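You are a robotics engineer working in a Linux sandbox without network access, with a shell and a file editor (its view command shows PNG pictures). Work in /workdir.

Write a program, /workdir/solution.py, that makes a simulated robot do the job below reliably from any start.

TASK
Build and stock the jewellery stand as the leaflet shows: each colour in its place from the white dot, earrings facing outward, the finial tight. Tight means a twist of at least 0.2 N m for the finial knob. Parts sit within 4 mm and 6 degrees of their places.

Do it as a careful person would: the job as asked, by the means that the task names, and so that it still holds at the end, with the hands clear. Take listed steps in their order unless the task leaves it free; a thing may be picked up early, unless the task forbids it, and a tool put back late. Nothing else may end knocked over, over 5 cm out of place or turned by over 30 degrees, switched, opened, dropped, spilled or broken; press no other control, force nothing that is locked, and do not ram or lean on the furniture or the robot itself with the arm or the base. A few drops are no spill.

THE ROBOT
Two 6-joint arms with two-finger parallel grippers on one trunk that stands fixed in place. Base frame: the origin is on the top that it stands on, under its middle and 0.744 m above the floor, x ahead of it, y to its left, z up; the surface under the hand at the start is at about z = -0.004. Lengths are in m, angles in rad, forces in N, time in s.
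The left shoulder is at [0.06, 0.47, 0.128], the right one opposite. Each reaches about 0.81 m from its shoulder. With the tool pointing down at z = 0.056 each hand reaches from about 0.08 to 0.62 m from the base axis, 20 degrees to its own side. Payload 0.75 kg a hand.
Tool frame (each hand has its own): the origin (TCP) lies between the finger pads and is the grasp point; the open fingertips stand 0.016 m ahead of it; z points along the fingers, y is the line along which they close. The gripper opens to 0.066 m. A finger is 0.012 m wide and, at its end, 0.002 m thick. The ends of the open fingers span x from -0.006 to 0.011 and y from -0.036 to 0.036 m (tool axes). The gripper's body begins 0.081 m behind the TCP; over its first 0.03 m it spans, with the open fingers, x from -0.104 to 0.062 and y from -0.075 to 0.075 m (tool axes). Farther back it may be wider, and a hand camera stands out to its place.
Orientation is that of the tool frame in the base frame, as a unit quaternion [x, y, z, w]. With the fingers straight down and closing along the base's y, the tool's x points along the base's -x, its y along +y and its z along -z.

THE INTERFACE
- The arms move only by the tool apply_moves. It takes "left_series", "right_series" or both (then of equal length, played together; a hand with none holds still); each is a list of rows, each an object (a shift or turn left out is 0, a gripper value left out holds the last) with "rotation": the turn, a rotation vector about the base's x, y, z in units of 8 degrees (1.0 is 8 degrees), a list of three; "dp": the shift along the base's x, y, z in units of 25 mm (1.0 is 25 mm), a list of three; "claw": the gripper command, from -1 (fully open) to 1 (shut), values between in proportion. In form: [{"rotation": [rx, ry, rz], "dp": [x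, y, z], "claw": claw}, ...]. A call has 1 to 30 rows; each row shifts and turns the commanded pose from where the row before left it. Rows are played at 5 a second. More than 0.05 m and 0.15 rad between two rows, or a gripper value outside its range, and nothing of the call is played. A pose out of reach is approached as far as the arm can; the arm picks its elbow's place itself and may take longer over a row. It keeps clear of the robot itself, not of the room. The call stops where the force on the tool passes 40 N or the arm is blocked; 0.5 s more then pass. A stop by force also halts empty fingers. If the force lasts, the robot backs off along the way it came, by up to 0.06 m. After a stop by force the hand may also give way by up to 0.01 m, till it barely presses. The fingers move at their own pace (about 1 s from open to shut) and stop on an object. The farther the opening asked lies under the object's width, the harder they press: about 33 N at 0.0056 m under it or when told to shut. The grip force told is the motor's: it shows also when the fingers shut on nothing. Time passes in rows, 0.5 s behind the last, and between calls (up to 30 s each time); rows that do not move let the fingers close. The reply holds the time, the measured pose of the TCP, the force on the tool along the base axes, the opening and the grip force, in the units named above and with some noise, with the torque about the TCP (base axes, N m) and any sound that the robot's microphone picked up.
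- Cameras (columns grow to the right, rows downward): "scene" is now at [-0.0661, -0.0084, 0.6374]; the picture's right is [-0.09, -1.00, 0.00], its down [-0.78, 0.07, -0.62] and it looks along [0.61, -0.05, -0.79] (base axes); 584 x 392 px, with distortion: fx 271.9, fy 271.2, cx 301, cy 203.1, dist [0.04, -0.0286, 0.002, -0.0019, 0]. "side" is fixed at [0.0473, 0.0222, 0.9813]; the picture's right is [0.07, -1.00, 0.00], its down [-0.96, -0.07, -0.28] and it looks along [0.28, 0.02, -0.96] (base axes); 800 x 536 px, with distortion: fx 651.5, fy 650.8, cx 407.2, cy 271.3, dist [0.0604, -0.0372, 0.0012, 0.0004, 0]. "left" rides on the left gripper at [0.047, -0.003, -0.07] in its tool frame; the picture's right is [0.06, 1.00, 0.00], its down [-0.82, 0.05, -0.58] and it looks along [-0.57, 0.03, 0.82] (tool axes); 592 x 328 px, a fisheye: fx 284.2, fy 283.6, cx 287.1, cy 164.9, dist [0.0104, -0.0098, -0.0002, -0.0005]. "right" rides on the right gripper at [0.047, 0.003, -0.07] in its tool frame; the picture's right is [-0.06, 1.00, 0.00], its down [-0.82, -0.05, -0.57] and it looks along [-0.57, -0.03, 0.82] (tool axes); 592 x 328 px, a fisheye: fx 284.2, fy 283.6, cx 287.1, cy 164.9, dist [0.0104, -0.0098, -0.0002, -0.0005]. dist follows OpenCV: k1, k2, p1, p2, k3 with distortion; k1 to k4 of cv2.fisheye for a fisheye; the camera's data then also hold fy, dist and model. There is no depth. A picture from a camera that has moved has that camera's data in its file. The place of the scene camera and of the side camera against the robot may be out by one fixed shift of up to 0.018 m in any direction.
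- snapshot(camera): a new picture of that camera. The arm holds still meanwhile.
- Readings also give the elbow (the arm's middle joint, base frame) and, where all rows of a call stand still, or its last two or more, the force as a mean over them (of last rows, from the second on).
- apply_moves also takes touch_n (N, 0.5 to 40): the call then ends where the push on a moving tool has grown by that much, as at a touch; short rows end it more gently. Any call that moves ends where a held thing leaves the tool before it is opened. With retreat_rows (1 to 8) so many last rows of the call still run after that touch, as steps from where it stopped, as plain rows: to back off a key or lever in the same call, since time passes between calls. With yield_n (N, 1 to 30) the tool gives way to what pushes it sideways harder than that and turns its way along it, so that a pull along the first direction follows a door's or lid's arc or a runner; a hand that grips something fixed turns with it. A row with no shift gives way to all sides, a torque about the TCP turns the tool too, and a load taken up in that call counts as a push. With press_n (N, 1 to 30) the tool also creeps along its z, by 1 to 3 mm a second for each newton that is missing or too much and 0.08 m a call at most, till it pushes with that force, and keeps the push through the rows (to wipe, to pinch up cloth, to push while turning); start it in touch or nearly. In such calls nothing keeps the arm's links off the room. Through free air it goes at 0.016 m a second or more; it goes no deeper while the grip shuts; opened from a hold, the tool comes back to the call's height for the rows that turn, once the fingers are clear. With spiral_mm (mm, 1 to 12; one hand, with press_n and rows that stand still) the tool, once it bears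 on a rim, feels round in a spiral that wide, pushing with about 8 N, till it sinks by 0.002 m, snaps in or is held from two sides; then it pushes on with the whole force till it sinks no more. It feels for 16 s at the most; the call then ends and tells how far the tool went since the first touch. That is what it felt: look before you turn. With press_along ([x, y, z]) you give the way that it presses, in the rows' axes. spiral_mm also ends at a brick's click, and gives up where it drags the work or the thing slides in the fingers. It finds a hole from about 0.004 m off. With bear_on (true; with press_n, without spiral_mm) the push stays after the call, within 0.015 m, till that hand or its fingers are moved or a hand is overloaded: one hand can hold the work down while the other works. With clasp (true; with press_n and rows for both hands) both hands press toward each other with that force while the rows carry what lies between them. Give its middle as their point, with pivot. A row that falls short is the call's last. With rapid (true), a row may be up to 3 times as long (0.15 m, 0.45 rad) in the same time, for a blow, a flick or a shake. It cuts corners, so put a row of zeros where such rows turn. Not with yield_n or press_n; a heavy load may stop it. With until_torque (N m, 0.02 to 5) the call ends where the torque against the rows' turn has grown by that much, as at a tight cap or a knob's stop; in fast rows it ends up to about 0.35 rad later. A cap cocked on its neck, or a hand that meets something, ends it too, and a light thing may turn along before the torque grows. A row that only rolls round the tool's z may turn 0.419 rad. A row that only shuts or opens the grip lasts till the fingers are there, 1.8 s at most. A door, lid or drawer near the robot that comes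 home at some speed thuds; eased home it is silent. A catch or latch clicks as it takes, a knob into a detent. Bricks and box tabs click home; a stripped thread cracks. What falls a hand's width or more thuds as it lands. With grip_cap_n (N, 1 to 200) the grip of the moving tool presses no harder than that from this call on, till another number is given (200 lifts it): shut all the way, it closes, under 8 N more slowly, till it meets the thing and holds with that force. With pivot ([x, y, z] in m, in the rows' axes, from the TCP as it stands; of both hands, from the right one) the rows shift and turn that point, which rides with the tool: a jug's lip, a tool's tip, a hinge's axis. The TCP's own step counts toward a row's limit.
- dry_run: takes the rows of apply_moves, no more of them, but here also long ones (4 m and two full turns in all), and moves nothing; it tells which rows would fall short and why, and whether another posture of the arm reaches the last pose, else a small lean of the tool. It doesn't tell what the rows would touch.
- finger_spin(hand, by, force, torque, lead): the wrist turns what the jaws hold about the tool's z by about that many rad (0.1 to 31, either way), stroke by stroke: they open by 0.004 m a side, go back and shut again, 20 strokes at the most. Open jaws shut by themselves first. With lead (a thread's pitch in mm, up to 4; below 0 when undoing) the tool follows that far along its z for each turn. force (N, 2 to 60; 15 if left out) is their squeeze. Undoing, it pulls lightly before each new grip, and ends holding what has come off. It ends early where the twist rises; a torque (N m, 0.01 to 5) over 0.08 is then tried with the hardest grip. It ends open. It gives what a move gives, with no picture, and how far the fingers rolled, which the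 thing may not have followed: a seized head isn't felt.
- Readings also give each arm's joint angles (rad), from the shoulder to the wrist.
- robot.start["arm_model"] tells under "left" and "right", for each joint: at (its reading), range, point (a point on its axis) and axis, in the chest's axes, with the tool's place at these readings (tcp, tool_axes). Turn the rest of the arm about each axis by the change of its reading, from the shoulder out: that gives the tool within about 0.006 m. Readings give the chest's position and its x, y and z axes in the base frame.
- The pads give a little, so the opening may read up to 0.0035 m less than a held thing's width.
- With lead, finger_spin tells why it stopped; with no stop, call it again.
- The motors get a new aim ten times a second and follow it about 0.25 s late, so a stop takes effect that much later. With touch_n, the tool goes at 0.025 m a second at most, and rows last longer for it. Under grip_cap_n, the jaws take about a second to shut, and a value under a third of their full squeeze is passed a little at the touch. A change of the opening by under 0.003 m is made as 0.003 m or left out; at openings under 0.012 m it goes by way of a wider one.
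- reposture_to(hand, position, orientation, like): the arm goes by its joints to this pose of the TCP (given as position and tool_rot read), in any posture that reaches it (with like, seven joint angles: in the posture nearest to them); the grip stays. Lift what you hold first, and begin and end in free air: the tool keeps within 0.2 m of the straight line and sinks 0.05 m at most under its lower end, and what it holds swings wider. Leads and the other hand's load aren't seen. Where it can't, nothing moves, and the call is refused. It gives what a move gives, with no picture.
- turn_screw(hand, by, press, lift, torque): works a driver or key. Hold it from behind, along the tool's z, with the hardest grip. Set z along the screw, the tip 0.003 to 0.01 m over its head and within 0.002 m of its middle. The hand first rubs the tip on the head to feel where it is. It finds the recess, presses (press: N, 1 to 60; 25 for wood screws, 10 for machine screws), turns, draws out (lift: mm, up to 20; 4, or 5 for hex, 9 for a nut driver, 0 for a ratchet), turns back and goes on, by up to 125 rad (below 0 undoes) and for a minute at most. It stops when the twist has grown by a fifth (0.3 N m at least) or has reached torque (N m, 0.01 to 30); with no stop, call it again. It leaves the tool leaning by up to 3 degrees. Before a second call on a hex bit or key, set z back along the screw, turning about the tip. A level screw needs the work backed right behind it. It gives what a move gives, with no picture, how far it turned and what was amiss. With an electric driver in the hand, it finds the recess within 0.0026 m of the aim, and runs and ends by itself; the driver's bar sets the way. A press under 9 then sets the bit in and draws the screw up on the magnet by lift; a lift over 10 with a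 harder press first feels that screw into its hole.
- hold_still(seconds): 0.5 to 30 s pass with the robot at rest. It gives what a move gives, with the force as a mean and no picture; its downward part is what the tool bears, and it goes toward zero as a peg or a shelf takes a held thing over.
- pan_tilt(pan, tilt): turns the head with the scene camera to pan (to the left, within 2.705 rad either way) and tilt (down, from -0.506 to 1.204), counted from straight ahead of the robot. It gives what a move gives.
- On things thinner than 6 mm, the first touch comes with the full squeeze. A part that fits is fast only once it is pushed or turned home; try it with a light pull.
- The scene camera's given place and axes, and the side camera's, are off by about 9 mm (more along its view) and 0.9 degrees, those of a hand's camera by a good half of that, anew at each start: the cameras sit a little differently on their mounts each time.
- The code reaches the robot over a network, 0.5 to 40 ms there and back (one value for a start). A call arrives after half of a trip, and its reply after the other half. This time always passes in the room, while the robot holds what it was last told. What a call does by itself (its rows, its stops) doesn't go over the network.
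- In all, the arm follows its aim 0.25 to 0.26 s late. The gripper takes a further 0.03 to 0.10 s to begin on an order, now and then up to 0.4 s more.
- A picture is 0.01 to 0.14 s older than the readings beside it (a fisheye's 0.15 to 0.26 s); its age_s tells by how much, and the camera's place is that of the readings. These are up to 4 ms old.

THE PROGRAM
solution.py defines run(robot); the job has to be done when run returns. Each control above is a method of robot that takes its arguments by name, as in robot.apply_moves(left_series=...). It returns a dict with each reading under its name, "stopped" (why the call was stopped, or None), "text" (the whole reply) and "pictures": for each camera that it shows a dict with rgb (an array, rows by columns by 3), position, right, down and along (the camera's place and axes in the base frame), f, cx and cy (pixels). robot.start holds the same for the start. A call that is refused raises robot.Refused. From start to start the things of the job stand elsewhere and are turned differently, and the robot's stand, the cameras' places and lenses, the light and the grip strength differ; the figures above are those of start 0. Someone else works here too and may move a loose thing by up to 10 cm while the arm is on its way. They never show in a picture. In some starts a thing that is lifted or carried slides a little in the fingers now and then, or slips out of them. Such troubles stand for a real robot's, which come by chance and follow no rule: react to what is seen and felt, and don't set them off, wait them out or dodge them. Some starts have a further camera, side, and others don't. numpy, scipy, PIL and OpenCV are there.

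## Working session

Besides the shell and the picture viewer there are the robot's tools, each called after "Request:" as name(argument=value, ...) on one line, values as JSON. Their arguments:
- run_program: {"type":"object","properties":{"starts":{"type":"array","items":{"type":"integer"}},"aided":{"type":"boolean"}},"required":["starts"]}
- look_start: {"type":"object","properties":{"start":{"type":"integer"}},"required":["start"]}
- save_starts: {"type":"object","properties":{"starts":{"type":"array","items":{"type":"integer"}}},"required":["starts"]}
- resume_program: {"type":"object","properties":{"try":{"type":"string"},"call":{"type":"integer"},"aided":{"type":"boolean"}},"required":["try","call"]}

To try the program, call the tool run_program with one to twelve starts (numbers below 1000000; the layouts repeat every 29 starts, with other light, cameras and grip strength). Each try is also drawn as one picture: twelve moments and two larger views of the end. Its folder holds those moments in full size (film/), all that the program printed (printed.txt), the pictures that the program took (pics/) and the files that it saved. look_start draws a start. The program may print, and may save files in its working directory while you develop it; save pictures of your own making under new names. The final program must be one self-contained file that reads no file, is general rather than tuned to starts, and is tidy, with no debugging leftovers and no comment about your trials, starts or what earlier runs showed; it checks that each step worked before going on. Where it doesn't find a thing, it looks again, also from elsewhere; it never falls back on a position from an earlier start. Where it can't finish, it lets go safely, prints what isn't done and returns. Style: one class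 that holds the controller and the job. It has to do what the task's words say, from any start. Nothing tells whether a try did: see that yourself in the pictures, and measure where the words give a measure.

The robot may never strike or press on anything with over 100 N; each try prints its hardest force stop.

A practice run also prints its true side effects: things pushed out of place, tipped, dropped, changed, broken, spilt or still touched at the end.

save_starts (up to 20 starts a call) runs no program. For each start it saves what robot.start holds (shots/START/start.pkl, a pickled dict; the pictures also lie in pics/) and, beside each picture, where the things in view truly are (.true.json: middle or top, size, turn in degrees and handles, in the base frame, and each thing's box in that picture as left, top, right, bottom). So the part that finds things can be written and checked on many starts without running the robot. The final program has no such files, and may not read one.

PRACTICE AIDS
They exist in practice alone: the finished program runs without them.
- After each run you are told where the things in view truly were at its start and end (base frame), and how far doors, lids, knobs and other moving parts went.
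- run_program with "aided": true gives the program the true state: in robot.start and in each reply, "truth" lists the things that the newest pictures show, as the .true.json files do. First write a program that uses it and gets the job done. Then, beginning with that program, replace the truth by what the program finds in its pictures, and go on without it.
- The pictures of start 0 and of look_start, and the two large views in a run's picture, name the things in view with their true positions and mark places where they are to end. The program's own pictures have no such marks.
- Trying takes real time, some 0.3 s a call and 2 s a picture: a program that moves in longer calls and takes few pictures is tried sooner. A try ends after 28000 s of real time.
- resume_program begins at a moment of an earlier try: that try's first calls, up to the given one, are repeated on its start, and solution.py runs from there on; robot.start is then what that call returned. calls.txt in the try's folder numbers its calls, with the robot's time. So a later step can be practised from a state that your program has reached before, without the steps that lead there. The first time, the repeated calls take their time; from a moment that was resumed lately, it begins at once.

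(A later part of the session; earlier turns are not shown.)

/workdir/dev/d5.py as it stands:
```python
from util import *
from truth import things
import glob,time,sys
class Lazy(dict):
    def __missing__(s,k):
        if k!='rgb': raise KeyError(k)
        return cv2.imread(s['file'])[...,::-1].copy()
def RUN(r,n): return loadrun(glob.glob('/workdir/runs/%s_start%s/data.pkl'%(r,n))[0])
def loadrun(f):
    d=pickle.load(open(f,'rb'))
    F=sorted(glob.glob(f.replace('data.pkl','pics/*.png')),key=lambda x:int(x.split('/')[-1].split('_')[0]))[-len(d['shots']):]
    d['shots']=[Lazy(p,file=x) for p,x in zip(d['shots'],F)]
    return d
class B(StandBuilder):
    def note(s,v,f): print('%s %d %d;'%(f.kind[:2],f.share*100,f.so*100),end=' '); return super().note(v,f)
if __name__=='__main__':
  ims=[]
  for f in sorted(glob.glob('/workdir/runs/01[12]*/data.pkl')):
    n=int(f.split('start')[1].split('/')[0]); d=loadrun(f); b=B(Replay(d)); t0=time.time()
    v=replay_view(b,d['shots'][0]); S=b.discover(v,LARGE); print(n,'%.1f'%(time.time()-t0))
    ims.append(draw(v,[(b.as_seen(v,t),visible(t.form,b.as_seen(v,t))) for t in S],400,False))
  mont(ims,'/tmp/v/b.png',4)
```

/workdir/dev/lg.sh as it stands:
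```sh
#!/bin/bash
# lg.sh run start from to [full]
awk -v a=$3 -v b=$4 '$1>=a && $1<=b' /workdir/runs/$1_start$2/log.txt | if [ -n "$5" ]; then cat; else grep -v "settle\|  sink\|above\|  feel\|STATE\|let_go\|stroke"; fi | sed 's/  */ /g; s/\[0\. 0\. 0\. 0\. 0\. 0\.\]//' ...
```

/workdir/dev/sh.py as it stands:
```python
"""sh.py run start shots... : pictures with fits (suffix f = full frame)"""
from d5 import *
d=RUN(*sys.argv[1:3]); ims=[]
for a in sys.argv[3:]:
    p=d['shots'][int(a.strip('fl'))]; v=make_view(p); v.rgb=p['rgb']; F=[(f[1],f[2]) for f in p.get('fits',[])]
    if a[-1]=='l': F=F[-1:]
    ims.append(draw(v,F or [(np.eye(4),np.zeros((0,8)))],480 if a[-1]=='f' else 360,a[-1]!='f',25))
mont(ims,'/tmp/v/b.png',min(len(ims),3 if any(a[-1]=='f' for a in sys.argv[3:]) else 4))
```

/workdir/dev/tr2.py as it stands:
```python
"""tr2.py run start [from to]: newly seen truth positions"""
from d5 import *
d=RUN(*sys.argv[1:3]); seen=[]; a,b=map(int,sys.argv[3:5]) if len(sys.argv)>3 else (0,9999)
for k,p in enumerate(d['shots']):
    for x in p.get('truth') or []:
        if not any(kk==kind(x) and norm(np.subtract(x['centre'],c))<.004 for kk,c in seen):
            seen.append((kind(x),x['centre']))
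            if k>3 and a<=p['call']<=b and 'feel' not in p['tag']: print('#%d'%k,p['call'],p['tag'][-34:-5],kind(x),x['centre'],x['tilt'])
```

Request:
run_program(starts=[97,60,92,69,71,72,74], aided=true)

```text
start 97: the program ran to its end; ended at 2001 s after 1077 calls; force stops 0; side effects: none; picture: runs/038_start97/film.png
truly, at the start (base frame, m): jewellery stand base middle [0.35, 0.113, 0.005], turned -96.0 degrees; stand post middle [0.337, -0.165, 0.09], turned 175.0 degrees; ring tier middle [0.463, 0.358, 0.022], turned -66.0 degrees; header sign middle [0.506, 0.047, 0.005], turned -83.0 degrees; ring cone middle [0.247, -0.035, 0.017], turned -164.0 degrees; resin ring middle [0.596, -0.092, -0.003], turned -170.0 degrees; ring cone middle [0.312, -0.267, 0.017], turned 63.0 degrees; resin ring middle [0.511, -0.244, -0.003], turned 86.0 degrees; ring cone middle [0.333, -0.317, 0.017], turned 61.0 degrees; resin ring middle [0.312, -0.115, -0.003], turned -83.0 degrees; ring cone middle [0.411, 0.022, 0.002], turned -72.0 degrees; resin ring middle [0.314, -0.02, -0.003], turned 118.0 degrees; drop earring card middle [0.326, 0.401, 0.026], turned -78.0 degrees; drop earring card middle [0.295, 0.323, 0.026], turned -78.0 degrees; drop earring card middle [0.266, 0.46, 0.026], turned -78.0 degrees; drop earring card middle [0.34, 0.333, 0.026], turned -78.0 degrees
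truly, at the end (base frame, m): jewellery stand base middle [0.35, 0.113, 0.005], turned -98.0 degrees; stand post middle [0.35, 0.113, 0.095], turned -99.0 degrees; ring tier middle [0.35, 0.113, 0.128], turned -11.0 degrees; header sign middle [0.35, 0.113, 0.171], turned -101.0 degrees; ring cone middle [0.385, 0.136, 0.124], turned 95.0 degrees; resin ring middle [0.327, 0.148, 0.12], turned -160.0 degrees; ring cone middle [0.373, 0.078, 0.124], turned -150.0 degrees; resin ring middle [0.315, 0.089, 0.12], turned 81.0 degrees; ring cone middle [0.315, 0.089, 0.124], turned -2.0 degrees; resin ring middle [0.372, 0.079, 0.12], turned -72.0 degrees; ring cone middle [0.326, 0.148, 0.124], turned -174.0 degrees; resin ring middle [0.386, 0.136, 0.12], turned 2.0 degrees; drop earring card middle [0.294, 0.156, 0.031], turned -127.0 degrees; drop earring card middle [0.284, 0.085, 0.031], turned -68.0 degrees; drop earring card middle [0.341, 0.042, 0.031], turned -8.0 degrees; drop earring card middle [0.405, 0.07, 0.031], turned 53.0 degrees
97
fitted 18 cpu 145

start 60: the program ran to its end; ended at 2042 s after 1118 calls; force stops 0; side effects: none; picture: runs/038_start60/film.png
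truly, at the start (base frame, m): jewellery stand base middle [0.274, -0.031, 0.005], turned -92.0 degrees; stand post middle [0.356, 0.156, 0.088], turned 163.0 degrees; ring tier middle [0.377, 0.273, 0.022], turned 178.0 degrees; header sign middle [0.132, -0.215, 0.005], turned -50.0 degrees; ring cone middle [0.449, -0.246, 0.016], turned -127.0 degrees; resin ring middle [0.138, -0.325, -0.003], turned -31.0 degrees; ring cone middle [0.391, -0.328, 0.016], turned -110.0 degrees; resin ring middle [0.514, -0.262, -0.003], turned 121.0 degrees; ring cone middle [0.221, -0.255, 0.016], turned -20.0 degrees; resin ring middle [0.238, -0.435, -0.003], turned -2.0 degrees; ring cone middle [0.216, -0.305, 0.016], turned 53.0 degrees; resin ring middle [0.238, -0.367, -0.003], turned 68.0 degrees; drop earring card middle [0.25, 0.247, 0.025], turned -79.0 degrees; drop earring card middle [0.218, 0.171, 0.025], turned -79.0 degrees; drop earring card middle [0.192, 0.306, 0.025], turned -79.0 degrees; drop earring card middle [0.263, 0.18, 0.025], turned -79.0 degrees
truly, at the end (base frame, m): jewellery stand base middle [0.271, -0.035, 0.005], turned -96.0 degrees; stand post middle [0.271, -0.035, 0.093], turned -8.0 degrees; ring tier middle [0.271, -0.035, 0.125], turned -9.0 degrees; header sign middle [0.271, -0.035, 0.167], turned -99.0 degrees; ring cone middle [0.246, -0.002, 0.121], turned 88.0 degrees; resin ring middle [0.246, -0.002, 0.118], turned 65.0 degrees; ring cone middle [0.238, -0.06, 0.121], turned -65.0 degrees; resin ring middle [0.237, -0.061, 0.118], turned -89.0 degrees; ring cone middle [0.305, -0.01, 0.121], turned -74.0 degrees; resin ring middle [0.296, -0.07, 0.118], turned 162.0 degrees; ring cone middle [0.296, -0.069, 0.121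], turned -142.0 degrees; resin ring middle [0.305, -0.01, 0.118], turned -120.0 degrees; drop earring card middle [0.216, 0.006, 0.03], turned -126.0 degrees; drop earring card middle [0.208, -0.063, 0.03], turned -66.0 degrees; drop earring card middle [0.264, -0.105, 0.03], turned -6.0 degrees; drop earring card middle [0.328, -0.076, 0.03], turned 53.0 degrees
60
post: it does not go in; yellow ring: it cannot be found; fitted 18 cpu 122

start 92: the program ran to its end; ended at 2698 s after 1379 calls; force stops 0; side effects: none; picture: runs/038_start92/film.png
truly, at the start (base frame, m): jewellery stand base middle [0.284, 0.121, 0.01], turned -23.0 degrees; stand post middle [0.317, -0.24, 0.097], turned -73.0 degrees; ring tier middle [0.423, 0.391, 0.028], turned -72.0 degrees; header sign middle [0.546, -0.041, 0.01], turned -105.0 degrees; ring cone middle [0.223, -0.107, 0.022], turned 91.0 degrees; resin ring middle [0.278, -0.295, 0.002], turned -112.0 degrees; ring cone middle [0.21, -0.242, 0.022], turned -116.0 degrees; resin ring middle [0.091, -0.187, 0.002], turned -32.0 degrees; ring cone middle [0.294, -0.058, 0.007], turned -134.0 degrees; resin ring middle [0.173, -0.121, 0.002], turned 2.0 degrees; ring cone middle [0.254, -0.204, 0.022], turned 52.0 degrees; resin ring middle [0.453, -0.266, 0.002], turned 113.0 degrees; drop earring card middle [0.25, 0.378, 0.032], turned -114.0 degrees; drop earring card middle [0.177, 0.331, 0.032], turned -114.0 degrees; drop earring card middle [0.235, 0.463, 0.032], turned -114.0 degrees; drop earring card middle [0.221, 0.312, 0.032], turned -114.0 degrees
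truly, at the end (base frame, m): jewellery stand base middle [0.284, 0.119, 0.01], turned -24.0 degrees; stand post middle [0.284, 0.119, 0.103], turned -116.0 degrees; ring tier middle [0.284, 0.12, 0.136], turned -116.0 degrees; header sign middle [0.284, 0.12, 0.18], turned 153.0 degrees; ring cone middle [0.326, 0.134, 0.132], turned 11.0 degrees; resin ring middle [0.244, 0.106, 0.128], turned 174.0 degrees; ring cone middle [0.243, 0.106, 0.132], turned -68.0 degrees; resin ring middle [0.298, 0.077, 0.128], turned -141.0 degrees; ring cone middle [0.271, 0.161, 0.132], turned 51.0 degrees; resin ring middle [0.326, 0.135, 0.128], turned -63.0 degrees; ring cone middle [0.299, 0.078, 0.132], turned -149.0 degrees; resin ring middle [0.271, 0.161, 0.128], turned 8.0 degrees; drop earring card middle [0.225, 0.076, 0.037], turned -54.0 degrees; drop earring card middle [0.292, 0.046, 0.037], turned 6.0 degrees; drop earring card middle [0.351, 0.09, 0.037], turned 66.0 degrees; drop earring card middle [0.344, 0.162, 0.037], turned 126.0 degrees
92
green card: test; post: test; tier: test; cone: test; yellow ring: test; sign: test; finial: test; fitted 18 cpu 139

start 69: the program ran to its end; ended at 1216 s after 587 calls; force stops 0; side effects: none; picture: runs/038_start69/film.png
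truly, at the start (base frame, m): jewellery stand base middle [0.305, 0.077, 0.011], turned -98.0 degrees; stand post middle [0.49, -0.265, 0.095], turned 39.0 degrees; ring tier middle [0.386, 0.434, 0.028], turned 91.0 degrees; header sign middle [0.456, 0.152, 0.011], turned -64.0 degrees; ring cone middle [0.237, -0.084, 0.023], turned -41.0 degrees; resin ring middle [0.291, -0.258, 0.003], turned 158.0 degrees; ring cone middle [0.301, -0.121, 0.023], turned -142.0 degrees; resin ring middle [0.114, 0.024, 0.003], turned -122.0 degrees; ring cone middle [0.243, -0.279, 0.023], turned 34.0 degrees; resin ring middle [0.471, -0.274, 0.003], turned -147.0 degrees; ring cone middle [0.182, -0.3, 0.023], turned -173.0 degrees; resin ring middle [0.313, -0.07, 0.003], turned 18.0 degrees; drop earring card middle [0.27, 0.317, 0.032], turned -82.0 degrees; drop earring card middle [0.234, 0.242, 0.032], turned -82.0 degrees; drop earring card middle [0.215, 0.379, 0.032], turned -82.0 degrees; drop earring card middle [0.279, 0.249, 0.032], turned -82.0 degrees
truly, at the end (base frame, m): jewellery stand base middle [0.305, 0.077, 0.011], turned -97.0 degrees; stand post middle [0.49, -0.265, 0.095], turned 39.0 degrees; ring tier middle [0.386, 0.434, 0.028], turned 91.0 degrees; header sign middle [0.456, 0.152, 0.011], turned -64.0 degrees; ring cone middle [0.237, -0.084, 0.023], turned -41.0 degrees; resin ring middle [0.291, -0.258, 0.003], turned 158.0 degrees; ring cone middle [0.301, -0.121, 0.023], turned -142.0 degrees; resin ring middle [0.114, 0.024, 0.003], turned -122.0 degrees; ring cone middle [0.243, -0.279, 0.023], turned 34.0 degrees; resin ring middle [0.471, -0.274, 0.003], turned -147.0 degrees; ring cone middle [0.182, -0.3, 0.023], turned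 -173.0 degrees; resin ring middle [0.313, -0.07, 0.003], turned 18.0 degrees; drop earring card middle [0.248, 0.119, 0.037], turned -127.0 degrees; drop earring card middle [0.241, 0.05, 0.037], turned -67.0 degrees; drop earring card middle [0.296, 0.007, 0.037], turned -7.0 degrees; drop earring card middle [0.36, 0.034, 0.037], turned 53.0 degrees
None
green card: it slipped from the fingers; OK green card
blue card: it slipped from the fingers; OK blue card
purple card: it slipped from the fingers; OK purple card
yellow card: it slipped from the fingers; OK yellow card
orange card: it slipped from the fingers; OK orange card
red card: it slipped from the fingers; red card: it cannot be found; OK red card
fitted 6 cpu 172

start 71: the program ran to its end; ended at 1527 s after 686 calls; force stops 0; side effects: none; picture: runs/038_start71/film.png
truly, at the start (base frame, m): jewellery stand base middle [0.32, 0.023, 0.003], turned -169.0 degrees; stand post middle [0.54, -0.298, 0.084], turned -133.0 degrees; ring tier middle [0.415, 0.312, 0.019], turned 1.0 degrees; header sign middle [0.462, 0.021, 0.003], turned -70.0 degrees; ring cone middle [0.432, -0.38, 0.014], turned -20.0 degrees; resin ring middle [0.146, -0.297, -0.005], turned -165.0 degrees; ring cone middle [0.243, -0.126, 0.014], turned -40.0 degrees; resin ring middle [0.313, -0.31, -0.005], turned 115.0 degrees; ring cone middle [0.366, -0.371, 0.014], turned -66.0 degrees; resin ring middle [0.378, -0.107, -0.005], turned 9.0 degrees; ring cone middle [0.45, -0.111, 0.014], turned 164.0 degrees; resin ring middle [0.629, -0.317, -0.005], turned 10.0 degrees; drop earring card middle [0.241, 0.273, 0.023], turned -78.0 degrees; drop earring card middle [0.212, 0.198, 0.023],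 turned -78.0 degrees; drop earring card middle [0.183, 0.329, 0.023], turned -78.0 degrees; drop earring card middle [0.255, 0.207, 0.023], turned -78.0 degrees
truly, at the end (base frame, m): jewellery stand base middle [0.32, 0.022, 0.003], turned -170.0 degrees; stand post middle [0.54, -0.298, 0.084], turned -133.0 degrees; ring tier middle [0.415, 0.312, 0.019], turned 1.0 degrees; header sign middle [0.462, 0.021, 0.003], turned -70.0 degrees; ring cone middle [0.432, -0.38, 0.014], turned -20.0 degrees; resin ring middle [0.146, -0.297, -0.005], turned -165.0 degrees; ring cone middle [0.243, -0.126, 0.014], turned -40.0 degrees; resin ring middle [0.313, -0.31, -0.005], turned 115.0 degrees; ring cone middle [0.366, -0.371, 0.014], turned -66.0 degrees; resin ring middle [0.378, -0.107, -0.005], turned 9.0 degrees; ring cone middle [0.45, -0.111, 0.014], turned 164.0 degrees; resin ring middle [0.629, -0.317, -0.005], turned 10.0 degrees; drop earring card middle [0.342, 0.086, 0.028], turned 160.0 degrees; drop earring card middle [0.276, 0.075, 0.028], turned -140.0 degrees; drop earring card middle [0.252, 0.009, 0.028], turned -80.0 degrees; drop earring card middle [0.296, -0.042, 0.028], turned -20.0 degrees
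None
green card: it slipped from the fingers; OK green card
blue card: it slipped from the fingers; OK blue card
purple card: it slipped from the fingers; OK purple card
yellow card: it slipped from the fingers; OK yellow card
orange card: it slipped from the fingers; OK orange card
red card: it slipped from the fingers; OK red card
fitted 6 cpu 227

start 72: the program ran to its end; ended at 1546 s after 659 calls; force stops 0; side effects: none; picture: runs/038_start72/film.png
truly, at the start (base frame, m): jewellery stand base middle [0.195, -0.025, 0.011], turned -129.0 degrees; stand post middle [0.35, -0.331, 0.096], turned 145.0 degrees; ring tier middle [0.42, 0.356, 0.029], turned -35.0 degrees; header sign middle [0.508, -0.199, 0.011], turned -107.0 degrees; ring cone middle [0.418, 0.095, 0.023], turned 6.0 degrees; resin ring middle [0.387, -0.41, 0.003], turned 173.0 degrees; ring cone middle [0.269, -0.217, 0.023], turned -120.0 degrees; resin ring middle [0.359, 0.047, 0.003], turned 138.0 degrees; ring cone middle [0.379, 0.101, 0.023], turned -99.0 degrees; resin ring middle [0.437, -0.321, 0.003], turned 65.0 degrees; ring cone middle [0.383, -0.022, 0.023], turned 78.0 degrees; resin ring middle [0.603, -0.209, 0.003], turned 42.0 degrees; drop earring card middle [0.259, 0.255, 0.033], turned -60.0 degrees; drop earring card middle [0.254, 0.171, 0.033], turned -60.0 degrees; drop earring card middle [0.184, 0.292, 0.033], turned -60.0 degrees; drop earring card middle [0.295, 0.195, 0.033], turned -60.0 degrees
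truly, at the end (base frame, m): jewellery stand base middle [0.195, -0.025, 0.011], turned -129.0 degrees; stand post middle [0.35, -0.331, 0.096], turned 145.0 degrees; ring tier middle [0.42, 0.356, 0.029], turned -35.0 degrees; header sign middle [0.508, -0.199, 0.011], turned -107.0 degrees; ring cone middle [0.418, 0.095, 0.023], turned 6.0 degrees; resin ring middle [0.387, -0.41, 0.003], turned 173.0 degrees; ring cone middle [0.269, -0.217, 0.023], turned -120.0 degrees; resin ring middle [0.359, 0.047, 0.003], turned 138.0 degrees; ring cone middle [0.379, 0.101, 0.023], turned -99.0 degrees; resin ring middle [0.437, -0.321, 0.003], turned 65.0 degrees; ring cone middle [0.383, -0.022, 0.023], turned 78.0 degrees; resin ring middle [0.603, -0.209, 0.003], turned 42.0 degrees; drop earring card middle [0.171, 0.039, 0.037], turned -159.0 degrees; drop earring card middle [0.125, -0.014, 0.037], turned -99.0 degrees; drop earring card middle [0.15, -0.08, 0.037], turned -39.0 degrees; drop earring card middle [0.22, -0.092, 0.037], turned 21.0 degrees
None
green card: it slipped from the fingers; OK green card
blue card: it slipped from the fingers; OK blue card
purple card: it slipped from the fingers; purple card: the right arm was stopped on its way; purple card: it slipped from the fingers; OK purple card
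yellow card: it slipped from the fingers; yellow card: it cannot be found; OK yellow card
orange card: it slipped from the fingers; OK orange card
red card: it slipped from the fingers; OK red card
fitted 6 cpu 283

start 74: the program ran to its end; ended at 2059 s after 821 calls; force stops 0; side effects: none; picture: runs/038_start74/film.png
truly, at the start (base frame, m): jewellery stand base middle [0.224, -0.048, 0.009], turned 155.0 degrees; stand post middle [0.58, -0.35, 0.093], turned -82.0 degrees; ring tier middle [0.468, 0.19, 0.026], turned -72.0 degrees; header sign middle [0.528, -0.224, 0.009], turned -122.0 degrees; ring cone middle [0.229, -0.226, 0.021], turned 16.0 degrees; resin ring middle [0.344, -0.415, 0.001], turned -92.0 degrees; ring cone middle [0.506, -0.069, 0.021], turned 54.0 degrees; resin ring middle [0.464, 0.077, 0.001], turned -165.0 degrees; ring cone middle [0.507, -0.313, 0.006], turned -74.0 degrees; resin ring middle [0.325, -0.35, 0.001], turned 12.0 degrees; ring cone middle [0.253, -0.284, 0.021], turned 95.0 degrees; resin ring middle [0.44, -0.023, 0.001], turned -66.0 degrees; drop earring card middle [0.358, 0.261, 0.03], turned -94.0 degrees; drop earring card middle [0.307, 0.196, 0.03], turned -94.0 degrees; drop earring card middle [0.317, 0.333, 0.03], turned -94.0 degrees; drop earring card middle [0.353, 0.193, 0.03], turned -94.0 degrees
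truly, at the end (base frame, m): jewellery stand base middle [0.224, -0.048, 0.009], turned 156.0 degrees; stand post middle [0.58, -0.35, 0.093], turned -82.0 degrees; ring tier middle [0.468, 0.19, 0.026], turned -72.0 degrees; header sign middle [0.528, -0.224, 0.009], turned -122.0 degrees; ring cone middle [0.229, -0.226, 0.021], turned 16.0 degrees; resin ring middle [0.344, -0.415, 0.001], turned -92.0 degrees; ring cone middle [0.506, -0.069, 0.021], turned 54.0 degrees; resin ring middle [0.464, 0.077, 0.001], turned -165.0 degrees; ring cone middle [0.507, -0.313, 0.006], turned -74.0 degrees; resin ring middle [0.325, -0.35, 0.001], turned 12.0 degrees; ring cone middle [0.253, -0.284, 0.021], turned 95.0 degrees; resin ring middle [0.44, -0.023, 0.001], turned -66.0 degrees; drop earring card middle [0.279, -0.009, 0.035], turned 125.0 degrees; drop earring card middle [0.217, 0.022, 0.035], turned -174.0 degrees; drop earring card middle [0.16, -0.019, 0.035], turned -115.0 degrees; drop earring card middle [0.167, -0.09, 0.035], turned -54.0 degrees
None
green card: it slipped from the fingers; OK green card
blue card: it slipped from the fingers; OK blue card
purple card: it slipped from the fingers; OK purple card
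yellow card: it slipped from the fingers; OK yellow card
orange card: it slipped from the fingers; OK orange card
red card: it slipped from the fingers; red card: it cannot be found; red card: it cannot be found; OK red card
fitted 6 cpu 467
```

```bash
cd /workdir/dev; cat tq.py tq2.py; python tq.py 038; python tq2.py 038 97 60 92; grep -h "TROUBLE\|NUDGE\|TEXT" ../runs/038_start{97,60,72,74,71,69}/log.txt | grep -v slipped | cut -c1-200
```

```text
"""tq.py run: torque traces of the tightening (M x100 / Fz / sign yaw step)"""
import glob,re,sys
for f in sorted(glob.glob('/workdir/runs/%s_*/log.txt'%sys.argv[1])):
    S=[]; g=''
    for l in open(f):
        m=re.search(r'stroke.*F \[(.*?)\].*M ([-\d.]+)',l)
        if m: S.append([float(m[2]),float(m[1].split()[2]),None])
        m=re.search(r'see sign.*\[(.*?)\]',l)
        if m and S and S[-1] and S[-1][2] is None: S[-1][2]=float(m[1].split()[5])
        m=re.search(r'fingers (\S+) (\S+)$',l)
        if m and S and S[-1] and float(m[2])<1: S.append(None)
        if m and float(m[2])>1: g=m[2]
    if not S: continue
    k=[i for i,s in enumerate(S) if s and s[0]>.12]; k=k[0] if k else len(S)
    import numpy as np
    print(f.split('start')[1][:-8],'grip',g,'strokes',S.count(None),'med %.2f'%np.median([s[0] for s in S if s]),' '.join('|' if s is None else '%d/%d'%(s[0]*100,s[1])+('(%d)'%-s[2] if s[2] and abs(s[2])>=1 else '') for s in S[max(k-2,0):]))
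from d5 import *
for n in sys.argv[2:]:
    d=RUN(sys.argv[1],n); S=[]; prev=None
    for c in d['calls']:
        if c[0]!='apply_moves' or 'tighten' not in c[3]: continue
        a='left' if 'left_series' in c[1] else 'right'; r=c[2]
        if 'stroke' in c[3]:
            if 'stroke' not in prev[3]: S.append([]); z0=prev[2][a+'_position'][2]
            S[-1].append((r[a+'_moment'][2],*r[a+'_mean force'],(r[a+'_position'][2]-z0)*1e3,r[a+'_opening']*1e3,z0*1e3,np.degrees(np.arccos(-Rotation.from_quat(r[a+'_tool_rot']).as_matrix()[2,2]))))
        prev=c
    for s in S:
        s=np.array(s)
        if s[:,0].mean()>.13:
            print(n,a,'z0 %.1f tilt %.0f'%tuple(s[0,6:]))
            for nm,v in(('M',s[:,0]*100),('Fz',s[:,3]),('Fh',norm(s[:,1:3])),('dz',s[:,4]),('op',s[:,5]*10-250)): print('   %2s'%nm,' '.join('%3.0f'%x for x in v))
60 grip 33.1 strokes 14 med 0.05 7/0 | 21/5 31/6(6) 12/9 32/6 41/11 42/6(3) |
92 grip 24.0 strokes 19 med 0.04 5/7 6/9 15/6 30/3 20/12(3) 16/5 20/9 26/1 17/7 23/2 | 13/10 28/0 27/6(1) 20/7 26/6 28/7 |
97 grip 25.3 strokes 18 med 0.04 5/0 5/0 15/5 27/0 | 21/10(6) 25/3 30/4 32/4 23/8 22/2 28/15 |
97 left z0 211.2 tilt 2
    M  21  25  30  32  23  22  28
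   Fz  10   3   4   4   8   2  15
   Fh   6   3   1   3   2   7   4
   dz  -0  -1  -1  -1  -1  -1  -1
   op   2   0   0   0   2   0   0
60 right z0 212.2 tilt 14
    M  21  31  12  32  41  42
   Fz   5   6   9   6  11   6
   Fh   7   7   3   7   2   7
   dz  -0  -0  -1  -1  -2  -2
   op  -5  -5  -5  -7  -5  -5
92 left z0 218.1 tilt 6
    M   2   1   2   5   6  15  30  20  16  20  26  17  23
   Fz  11   9  10   7   9   6   3  12   5   9   1   7   2
   Fh   4   3   4   2   7   7   5   5   3   2   8   2   7
   dz  -0  -0  -0  -0  -0  -1  -1  -2  -2  -2  -2  -3  -3
   op   9   9   9   9   9   9   9   9   7   9   9   7   7
92 left z0 217.9 tilt 6
    M  13  29  27  20  26  29
   Fz  10   0   6   7   6   7
   Fh   6   6   1   1   1   2
   dz  -0  -0  -1  -1  -1  -2
   op   9   9   9   7   9   7
429 t827 TROUBLE post it does not go in
632 t1199 TROUBLE yellow ring it cannot be found
316 t740 TEXT ['stopped in row 5 (right hand): the held thing left the tool; the commanded pose is now the measured one']
317 t742 TROUBLE purple card the right arm was stopped on its way
409 t1013 NUDGE card [0.24 0.1  0.01]
416 t1039 TROUBLE yellow card it cannot be found
593 t1263 NUDGE card [0.39 0.17 0.01]
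599 t1280 TROUBLE red card it cannot be found
673 t1616 TROUBLE red card it cannot be found
485 t996 TROUBLE red card it cannot be found
```

```bash
cd /workdir/dev; ./lg.sh 038 60 372 460; ./lg.sh 038 60 386 402 full | cut -c1-100; ./lg.sh 038 60 620 640; python tr2.py 038 60 560 660; python q1.py | grep 038
```

```text
372 t738 see base 0.78/0.81 len355 sur0.9 [-0.2 0.1 -0.1 0. 0. -0. ] #98
429 t827 TROUBLE post it does not go in
432 t837 see base 0.74/0.73 len711 sur0.5 [ 0.3 -0.1 -0.4 -0. -0. -0. ] #99
432 t837 HANDOVER
435 t844 see post 0.36/0.74 len362 sur1.8 MOVED [ 1.7 2.2 -0.6 0.3 -0.6 -0.1] #100
438 t852 see post 0.72/0.72 len519 sur0.5 [-1.5 0.8 0.9 0.1 0.2 -0.2] #101
438 t852 ear 1.31
438 t852 ear 1.72
440 t855 see post 0.68/0.70 len506 sur0.5 [-0.6 -1.9 0.6 -0.4 0.2 -0.1] #102
440 t855 ear 0.85
440 t855 ear 1.18
442 t867 INSERT 0.018000000000000002
443 t867 see post 0.67/0.67 len359 sur0.5 [ 1.7 1.8 -0.6 0.4 -0.3 -0.3] #103
443 t867 see base 0.70/0.72 len393 sur0.3 [-0.1 -0.2 -0.1 -0. 0. -0. ] #103
446 t870 see base 0.72/0.78 len378 sur0.8 [-0.1 0.1 0.2 -0. -0. 0. ] #104
459 t889 fingers 24.1 0.0
386 t761 sink [-0. -1.1 3.3] F [-2. 1. 21.] o10.2 rel [ 0.1 -4.2 19.7] tilt 0.9
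387 t763 sink [-0.2 -0.8 1.1] F [ 1. -5. 24.] o10.2 rel [-0.2 -3. 16.3] tilt 0.6
388 t764 sink [-0. -0.8 3.6] F [ 1. -6. 21.] o10.2 rel [-0.3 -3.2 15.9] tilt 0.6
389 t766 sink [ 0. -0.6 4.5] F [ 2. -7. 22.] o10.2 rel [ 0.1 -3.2 15.9] tilt 0.7
390 t767 feel [ 0.8 -1. -7.4] F [-3. 5. 13.] o10.2 rel [-0.1 -2. 15.7] tilt 0.1
391 t769 settle [-0. 0.1 -5.6] F [-1. -0. 11.] o10.4 rel [-0.7 2.5 15.5] tilt 0.8
392 t770 settle [ 0.1 0.4 -5.6] F [ 2. -6. 15.] o10.4 rel [-0.4 2.7 15.5] tilt 0.8
393 t772 settle [ 0.5 0.6 -5.5] F [ 0. -2. 10.] o10.4 rel [-0.1 2.8 15.6] tilt 0.8
394 t773 settle [ 0.5 0.6 -5.6] F [-0. -1. 10.] o10.4 rel [-0.1 2.8 15.5] tilt 0.8
395 t775 settle [ 0.5 0.4 -5.4] F [ 1. -4. 10.] o10.2 rel [-0. 2.5 15.7] tilt 0.7
396 t776 settle [ 0.5 0.4 -5.4] F [-0. -0. 6.] o10.2 rel [ 0. 2.4 15.7] tilt 0.7
397 t778 settle [ 0.5 0.4 -5.4] F [ 1. -3. 8.] o10.2 rel [ 0. 2.4 15.7] tilt 0.7
398 t780 settle [ 0.5 0.5 -5.3] F [ 2. -6. 8.] o10.2 rel [ 0.2 2.5 15.8] tilt 0.7
399 t781 settle [ 0.4 0.8 -5.3] F [-1. 2. 3.] o10.2 rel [ 0.2 2.7 15.8] tilt 0.6
400 t783 settle [ 0.4 0.8 -5.3] F [ 3. -6. 7.] o10.2 rel [ 0.1 2.7 15.8] tilt 0.6
401 t784 sink [-0.4 1. 3.7] F [ 3. -7. 15.] o10.2 rel [ 0. 2.7 15.5] tilt 0.3
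402 t786 sink [-0. 0.3 4.4] F [-3. 4. 13.] o10.2 rel [ 0.3 1.2 15.4] tilt 0.1
624 t1182 fingers 26.9 0.1
626 t1184 see cone 0.58 len228 sur1.0 [ 0.2 0.5 0.1 -0.3 -0. 0.1] #147
632 t1199 FORGET ring yellow [ 0.24 -0.37 -0. ]
632 t1199 TROUBLE yellow ring it cannot be found
634 t1203 PICK ring yellow right tilt -0 w23 h8
636 t1210 see ring 0.73/0.74 len532 sur0.7 [ 0.1 -0.3 0.1 0. -0. -0. ] #152
639 t1214 see ring 0.79/0.79 len593 sur0.2 [-0. 0. -0. 0. -0. 0.] #153
#133 571 persist/fit_next/bring/insert cone [0.304, -0.002, 0.122] 0
#136 577 ersist/fit_next/pick/approach ring [0.178, -0.331, -0.003] 0
#140 598 persist/fit_next/bring/insert cone [0.304, -0.061, 0.122] 0
#147 625 persist/fit_next/bring/insert cone [0.246, -0.001, 0.122] 0
038_start60 355 post 10.0 10.4 elbow 0.89 pecks 5 T 0.51/0.54 len350 sur1.2 [-1.4 1.6 -0.1 0.4 0.5 -0. ] #97
038_start71 441 card -0.0 4.8 elbow 1.29 pecks 1 f 0.60/0.83 len317 sur4.1 MOVED [10.4 3.6 6.7 2.5 -9.7 2.1] #129
038_start74 455 card -0.0 2.7 elbow 1.12 pecks 6 f 0.75/0.72 len255 sur1.8 [ 1. -0.2 0.7 -0.3 -0.3 -0.2] #129
```

```bash
cd /workdir/dev; ./lg.sh 038 60 355 386 full | cut -c1-110; ./lg.sh 038 60 403 431 full | cut -c1-100;  ./lg.sh 038 60 444 460 full | cut -c1-100; python sh.py 038 60 97f 98f 101f
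```

```text
355 t708 see post 0.63/0.70 len504 sur0.4 MOVED [ 0.2 -0.5 -0.1 -0. 0. -13.3] #93
355 t708 PICK post None left tilt 10 w12 h170
357 t712 see post 0.52/0.58 len397 sur0.2 [ 0.1 -0.1 -0. 0. 0. -0. ] #94
358 t715 settle [-0.9 -0.5 0.2] F [ 0. -1. 2.] o24.7 
359 t716 settle [-0.4 -0.2 0.5] F [ 1. -2. 2.] o24.7 
360 t716 see post 0.48/0.59 len467 sur1.2 MOVED [ 0.3 -0.3 -0. 0. -0. 8.3] #95
361 t719 settle [ 0.1 -0.9 -1.1] F [ 0. -1. 2.] o24.7 
362 t720 settle [-0.4 0.8 -0.8] F [ 1. -2. -0.] o24.7 
363 t722 settle [ 0.5 0.3 -0.6] F [ 3. -3. -0.] o24.7 
364 t722 see post 0.47 len573 sur2.2 [-0. 0. 0. -0. -0.1 3.7] #96
365 t722 fingers 10.4 32.8
366 t726 above [ 0.3 -0.7 -3.5] F [ 0. -0. -3.] o10.2 
368 t734 INSERT 0.018000000000000002
369 t734 see post 0.51/0.54 len350 sur1.2 [-1.4 1.6 -0.1 0.4 0.5 -0. ] #97
369 t734 see base 0.69/0.69 len385 sur0.5 [-0.1 -0.3 -0.2 -0. 0. -0. ] #97
370 t736 feel [-1.3 0.5 3. ] F [-5. 9. -5.] o10.2 rel [-1.6 0.4 53.7] tilt 0.2
371 t738 feel [-0.6 -0.1 9. ] F [ 3. -9. 10.] o10.2 rel [ 0.1 -2.4 36.3] tilt 0.8
372 t738 see base 0.78/0.81 len355 sur0.9 [-0.2 0.1 -0.1 0. 0. -0. ] #98
373 t740 settle [-0.8 -2.4 14.3] F [-0. -1. 13.] o10.2 rel [ 1. -8.3 35.8] tilt 2.1
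374 t742 settle [-1.8 -0.4 13.5] F [ 2. -7. 22.] o10.2 rel [-0.7 -5.5 34.9] tilt 1.7
375 t744 settle [-1.6 0.6 13.2] F [-2. 1. 17.] o10.2 rel [-0.3 -3.8 34.6] tilt 1.5
376 t745 settle [-1.2 -0.2 13.1] F [-1. 1. 17.] o10.2 rel [ 0.4 -5.1 34.5] tilt 1.7
377 t747 settle [-1.2 -0.2 12.9] F [-3. 3. 19.] o10.2 rel [ 0.3 -4.9 34.3] tilt 1.7
378 t749 settle [-0.9 0.1 12.3] F [-1. 1. 22.] o10.2 rel [ 0.7 -3.7 33.6] tilt 1.4
379 t751 settle [-0.7 -1.7 9.7] F [-5. 6. 19.] o10.2 rel [ 0.3 -5.4 31. ] tilt 1.3
380 t752 settle [-0.3 -1.8 3.9] F [ 0. -4. 25.] o10.2 rel [ 0.6 -4.7 25.2] tilt 1.0
381 t754 settle [-0.3 -1.5 3.9] F [-4. 6. 17.] o10.2 rel [ 0.3 -3.7 25.1] tilt 0.7
382 t755 settle [-0.7 -0.6 3.5] F [-3. 3. 21.] o10.2 rel [-0.5 -1.8 24.7] tilt 0.4
383 t756 sink [-0.4 1.2 2.6] F [ 3. -7. 22.] o10.2 rel [-0.6 -0.5 23.3] tilt 0.4
384 t758 sink [ 0.2 -0. 2.1] F [-3. 4. 21.] o10.2 rel [ 0. -2.5 21.4] tilt 0.7
385 t760 sink [ 0.1 -0.8 3. ] F [-1. 0. 23.] o10.2 rel [ 0.4 -3.7 20.4] tilt 0.8
386 t761 sink [-0. -1.1 3.3] F [-2. 1. 21.] o10.2 rel [ 0.1 -4.2 19.7] tilt 0.9
403 t787 feel [ 0.8 0.2 -7.6] F [-4. 6. 3.] o10.2 rel [-0. 4. 15.5] tilt 1.0
404 t789 settle [ 1.6 1.7 -5.4] F [ 4. -8. 11.] o10.4 rel [ 0.1 4.3 15.7] tilt 0.8
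405 t790 settle [ 1.4 1.1 -5.4] F [ 1. -2. 1.] o10.2 rel [ 0.5 3.4 15.7] tilt 0.7
406 t792 settle [ 0.2 2.4 -4.7] F [-2. 5. -3.] o10.2 rel [-1.3 5.7 16.4] tilt 1.1
407 t793 settle [ 0. 1. -4.7] F [ 1. -1. -1.] o10.2 rel [-1.1 3.5 16.4] tilt 0.8
408 t795 settle [ 0.1 0.8 -4.6] F [-1. 2. -2.] o10.2 rel [-0.9 3. 16.5] tilt 0.7
409 t796 settle [ 0.9 -1.1 -2.8] F [ 1. -3. 0.] o10.2 rel [ 0.7 -0.5 18.3] tilt 0.1
410 t797 settle [ 0. 0.8 -5. ] F [ 2. -5. 1.] o10.2 rel [-1.4 3. 16.1] tilt 0.7
411 t799 settle [ 0.2 0.1 -4.8] F [ 1. -1. -1.] o10.2 rel [-0.6 1.8 16.3] tilt 0.5
412 t800 settle [ 0.2 0.1 -4.7] F [ 1. -2. -2.] o10.2 rel [-0.9 1.7 16.4] tilt 0.5
413 t802 settle [-0.1 0.5 -3.8] F [-1. 1. -3.] o10.2 rel [-1.4 2.5 17.3] tilt 0.6
414 t803 sink [0.1 0.1 2.4] F [ 4. -8. 8.] o10.2 rel [-0.8 1.7 15.7] tilt 0.3
415 t805 sink [0.1 0.2 3.9] F [-1. 1. 6.] o10.2 rel [-0.8 1.7 15.6] tilt 0.3
416 t806 sink [0.1 0.2 4.5] F [-1. 1. 5.] o10.2 rel [-0.8 1.7 15.6] tilt 0.3
417 t808 feel [ 0.1 -1. -2.1] F [-4. 8. -4.] o10.2 rel [-1.1 1.6 21. ] tilt 0.6
418 t809 settle [-0. -0.1 0.8] F [ 2. -5. 2.] o10.2 rel [-0.4 -0.3 21.9] tilt 0.3
419 t811 sink [ 0.1 0.2 -1.5] F [ 4. -8. 2.] o10.2 rel [-0.6 0.7 16.4] tilt 0.6
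420 t812 sink [0.1 0.5 3.3] F [ 4. -8. 8.] o10.2 rel [ 0.2 -1. 15.7] tilt 0.2
421 t814 sink [-0.5 -1.3 4. ] F [ 1. -3. 12.] o10.2 rel [-0.5 -4.1 15.3] tilt 0.7
422 t815 feel [ 0.7 0.5 -0.9] F [-4. 9. -4.] o10.2 rel [ 0.5 -2.8 22.2] tilt 0.4
423 t817 settle [-0.5 0.6 -5.8] F [ 4. -8. 3.] o10.2 rel [-0.4 3.5 15.3] tilt 0.8
424 t818 settle [ 0.1 -0.1 -1.1] F [ 0. -1. -2.] o10.2 rel [ 0.2 1.4 20. ] tilt 0.3
425 t820 sink [ 0.1 0.1 -0.6] F [ 4. -8. 3.] o10.2 rel [ 0. 2. 15.4] tilt 0.5
426 t821 sink [ 0.2 -0.1 3.9] F [ 4. -8. 7.] o10.2 rel [ 0.7 0.6 15.3] tilt 0.1
427 t823 sink [-0.4 -0.9 4.3] F [-2. 3. 4.] o10.2 rel [ 0.2 -1.5 15.1] tilt 0.4
428 t824 feel [ 0.4 -0.2 0.9] F [-4. 8. -4.] o10.2 rel [ 0.9 -2.2 24.1] tilt 0.6
429 t827 above [-0.3 0.6 0.1] F [-3. 7. -3.] o10.2 rel [ 0.6 -1.8 50.8] tilt 0.7
429 t827 TROUBLE post it does not go in
429 t827 STATE post
444 t869 feel [-0.2 1.4 0.1] F [-4. 9. -5.] o10.2 rel [-0.3 2.8 50.8] tilt 0.5
445 t870 feel [ 0.6 0.4 -7.4] F [ 5. -10. 2.] o10.2 rel [-0.4 4. 19.6] tilt 1.2
446 t870 see base 0.72/0.78 len378 sur0.8 [-0.1 0.1 0.2 -0. -0. 0. ] #104
447 t872 settle [-0.5 -0.5 -4.9] F [ 5. -10. 3.] o10.2 rel [-1.8 1.3 16.2] tilt 0.7
448 t873 settle [-0.6 -0.2 -4.4] F [ 4. -8. 2.] o10.2 rel [-1.8 1.4 16.6] tilt 0.7
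449 t874 settle [ 1. -0.6 -1.5] F [ 3. -5. -0.] o10.2 rel [ 1.6 -0.4 19.6] tilt 0.2
450 t876 settle [ 0.8 -0.3 -1.4] F [ 5. -9. 1.] o10.2 rel [ 1.4 -0. 19.8] tilt 0.2
451 t877 settle [-0.2 0. 1.8] F [ 0. -0. -3.] o10.2 rel [-0.1 0.2 22.9] tilt 0.0
452 t879 sink [-0.2 0.4 -0.3] F [ 4. -9. 2.] o10.2 rel [-0.7 1.3 18.6] tilt 0.3
453 t880 sink [-0. -0.3 0.1] F [ 4. -9. 2.] o10.2 rel [-0.4 0.5 14.7] tilt 0.3
454 t882 sink [ 0.2 -0.3 1.1] F [ 4. -9. 2.] o10.2 rel [-0.2 0.3 11.8] tilt 0.2
455 t883 sink [-0. -0.2 0.6] F [ 4. -9. 2.] o10.2 rel [-0.3 0.3 8.5] tilt 0.3
456 t885 sink [-0.4 0.4 -1.1] F [ 5. -10. 2.] o10.2 rel [-1.2 1.3 3.4] tilt 0.5
457 t886 sink [-0.4 0.6 0.4] F [ 5. -9. 3.] o10.2 rel [-1. 1.1 -0.2] tilt 0.4
458 t888 let_go [-0.1 0.1 -0.1] F [ 2. -3. 1.] o10.2 rel [-1.1 1.1 -0.3] tilt 0.3
459 t889 fingers 24.1 0.0
460 t892 above [-0.6 1.2 6.1] F [-4. 9. -4.] o24.1 
```

View /tmp/v/b.png

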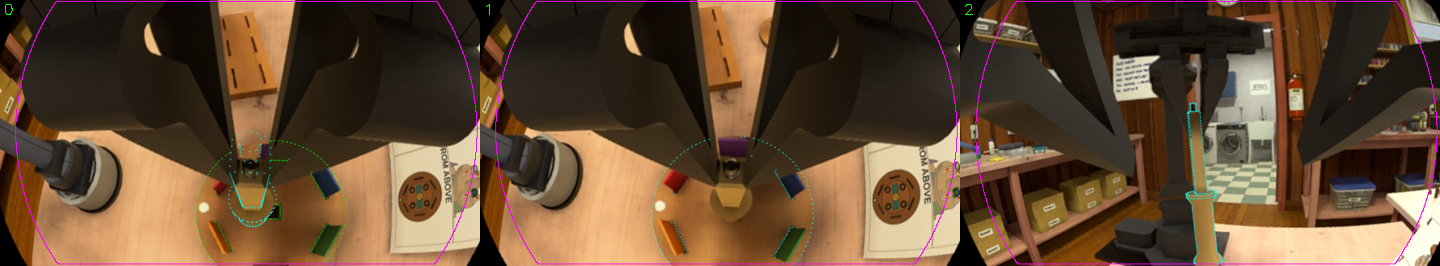

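```bash
cd /workdir/dev; python - <<'E'
import glob,re,numpy as np
A=[]
for f in glob.glob('/workdir/runs/03[1-9]_*/log.txt'):
    for l in open(f):
        if ' settle ' in l:
            m=re.findall(r'\[(.*?)\]',l); z=float(m[0].split()[2]); F=float(m[1].split()[2]); A.append((z,F))
            if F>8 and '038_start60' not in f: print(f[14:25],re.sub(' +',' ',l.strip())[:70])
A=np.array(A); print(len(A),np.bincount(A[:,1].clip(0,12).astype(int)))
E
```

```text
037_start30 494 t885 settle [ 2. 1.7 11.5] F [ 2. 3. 16.] o10.9 rel [ 3.3 6.4 33.8
037_start30 495 t886 settle [ 1.9 1.2 11.5] F [ 0. 0. 15.] o10.9 rel [ 3.1 5.8 33.
037_start30 496 t888 settle [ 1.4 0.6 11.3] F [ 2. 4. 18.] o10.9 rel [ 2.4 5. 33.7
037_start30 497 t890 settle [ 1. 0.5 11.3] F [ 1. -0. 19.] o10.9 rel [ 1.9 4.7 33.
037_start30 498 t892 settle [ 0.9 0.3 11.5] F [ 0. -2. 19.] o10.9 rel [ 1.5 4.3 33
037_start30 499 t893 settle [ 0.7 0.5 11.4] F [ 1. 2. 24.] o10.9 rel [ 1. 4.8 33.7
037_start30 500 t895 settle [ 0.7 0.6 11.4] F [ 1. 2. 26.] o10.9 rel [ 0.7 5. 33.7
037_start30 501 t897 settle [ 0.7 0.6 11.4] F [ 1. 1. 27.] o10.9 rel [ 1. 4.9 33.7
037_start30 502 t898 settle [ 0. -0.3 11. ] F [ 0. -2. 26.] o10.9 rel [-0.1 3.4 33
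037_start30 503 t900 settle [-0.3 -0.8 10.8] F [-2. -7. 22.] o10.9 rel [-0.6 2.3 3
037_start30 507 t906 settle [-1.5 2.2 9. ] F [-3. -7. 19.] o10.9 rel [ 0.1 5.7 31.
037_start30 508 t908 settle [-1.4 2.1 9. ] F [-1. -0. 26.] o10.9 rel [ 0.1 5.7 31.
037_start30 509 t910 settle [-1.5 1.8 8.9] F [-2. -1. 29.] o10.9 rel [ 0.3 5. 31.2
037_start30 510 t911 settle [-1.1 0.8 8.3] F [-2. -3. 30.] o10.9 rel [ 0.5 3.1 30.
037_start30 511 t913 settle [-1.1 0.8 8.3] F [-2. -4. 29.] o10.9 rel [ 0.5 3.1 30.
037_start30 512 t914 settle [-1.2 0.8 8.2] F [-2. -3. 29.] o10.9 rel [ 0.8 2.9 30.
037_start30 513 t916 settle [-1.1 0.8 8.2] F [-3. -4. 31.] o10.9 rel [ 0.3 3.1 30.
037_start30 514 t917 settle [-0.8 0.7 7.9] F [-3. -5. 31.] o10.9 rel [ 0.9 2.8 30.
037_start30 515 t919 settle [-0.1 0.6 6.7] F [-2. -2. 33.] o10.9 rel [ 1.8 2.6 28.
037_start30 516 t920 settle [-0.6 0.2 1.9] F [-3. -6. 30.] o10.9 rel [ 0.3 -0.1 23
037_start30 528 t938 settle [-0.1 -2.6 -7.2] F [-2. -7. 16.] o10.9 rel [-1.7 -5.2 
037_start30 529 t940 settle [-0.2 -2.6 -7.2] F [-2. -6. 15.] o10.9 rel [-1.6 -5.3 
037_start30 530 t941 settle [-0.2 -2.5 -7.2] F [-1. -3. 15.] o10.9 rel [-1.7 -5.1 
037_start30 531 t943 settle [ 0.5 -1.6 -7.4] F [-2. -7. 13.] o10.9 rel [-0.9 -3.8 
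037_start30 532 t944 settle [ 0.6 -1. -7.4] F [ 0. 0. 15.] o10.9 rel [-0.6 -2.6 14
037_start30 533 t946 settle [ 0.7 -0.8 -7.4] F [ 0. -1. 13.] o10.9 rel [-0.5 -2.1 
037_start30 534 t948 settle [ 0.7 -0.8 -7.4] F [ 1. -1. 11.] o10.9 rel [-0.5 -2.1 
037_start30 535 t949 settle [ 0.7 -0.9 -7.4] F [ 1. 0. 12.] o10.9 rel [-0.5 -2.2 1
037_start30 536 t950 settle [ 0.7 -0.9 -7.4] F [ 0. -2. 9.] o10.9 rel [-0.5 -2.2 1
037_start30 537 t952 settle [ 0.6 -0.9 -7.4] F [ 0. -2. 9.] o10.9 rel [-0.6 -2.3 1
037_start30 541 t958 settle [-0.5 -0.3 -8.2] F [ 1. 5. 14.] o10.9 rel [-1.7 -4.5 1
031_start61 249 t852 settle [-0.2 0.3 3.5] F [-3. 1. 11.] o23.6
031_start61 250 t853 settle [0.3 0.9 1.6] F [-7. -3. 9.] o23.5
031_start61 251 t854 settle [0.4 0.9 1.6] F [-4. 0. 12.] o23.4
031_start61 252 t856 settle [0.1 0.8 1.1] F [-3. 2. 12.] o23.6
3133 [1358  323  899  449   19   10   20    2    2    3    3    4   41]
```

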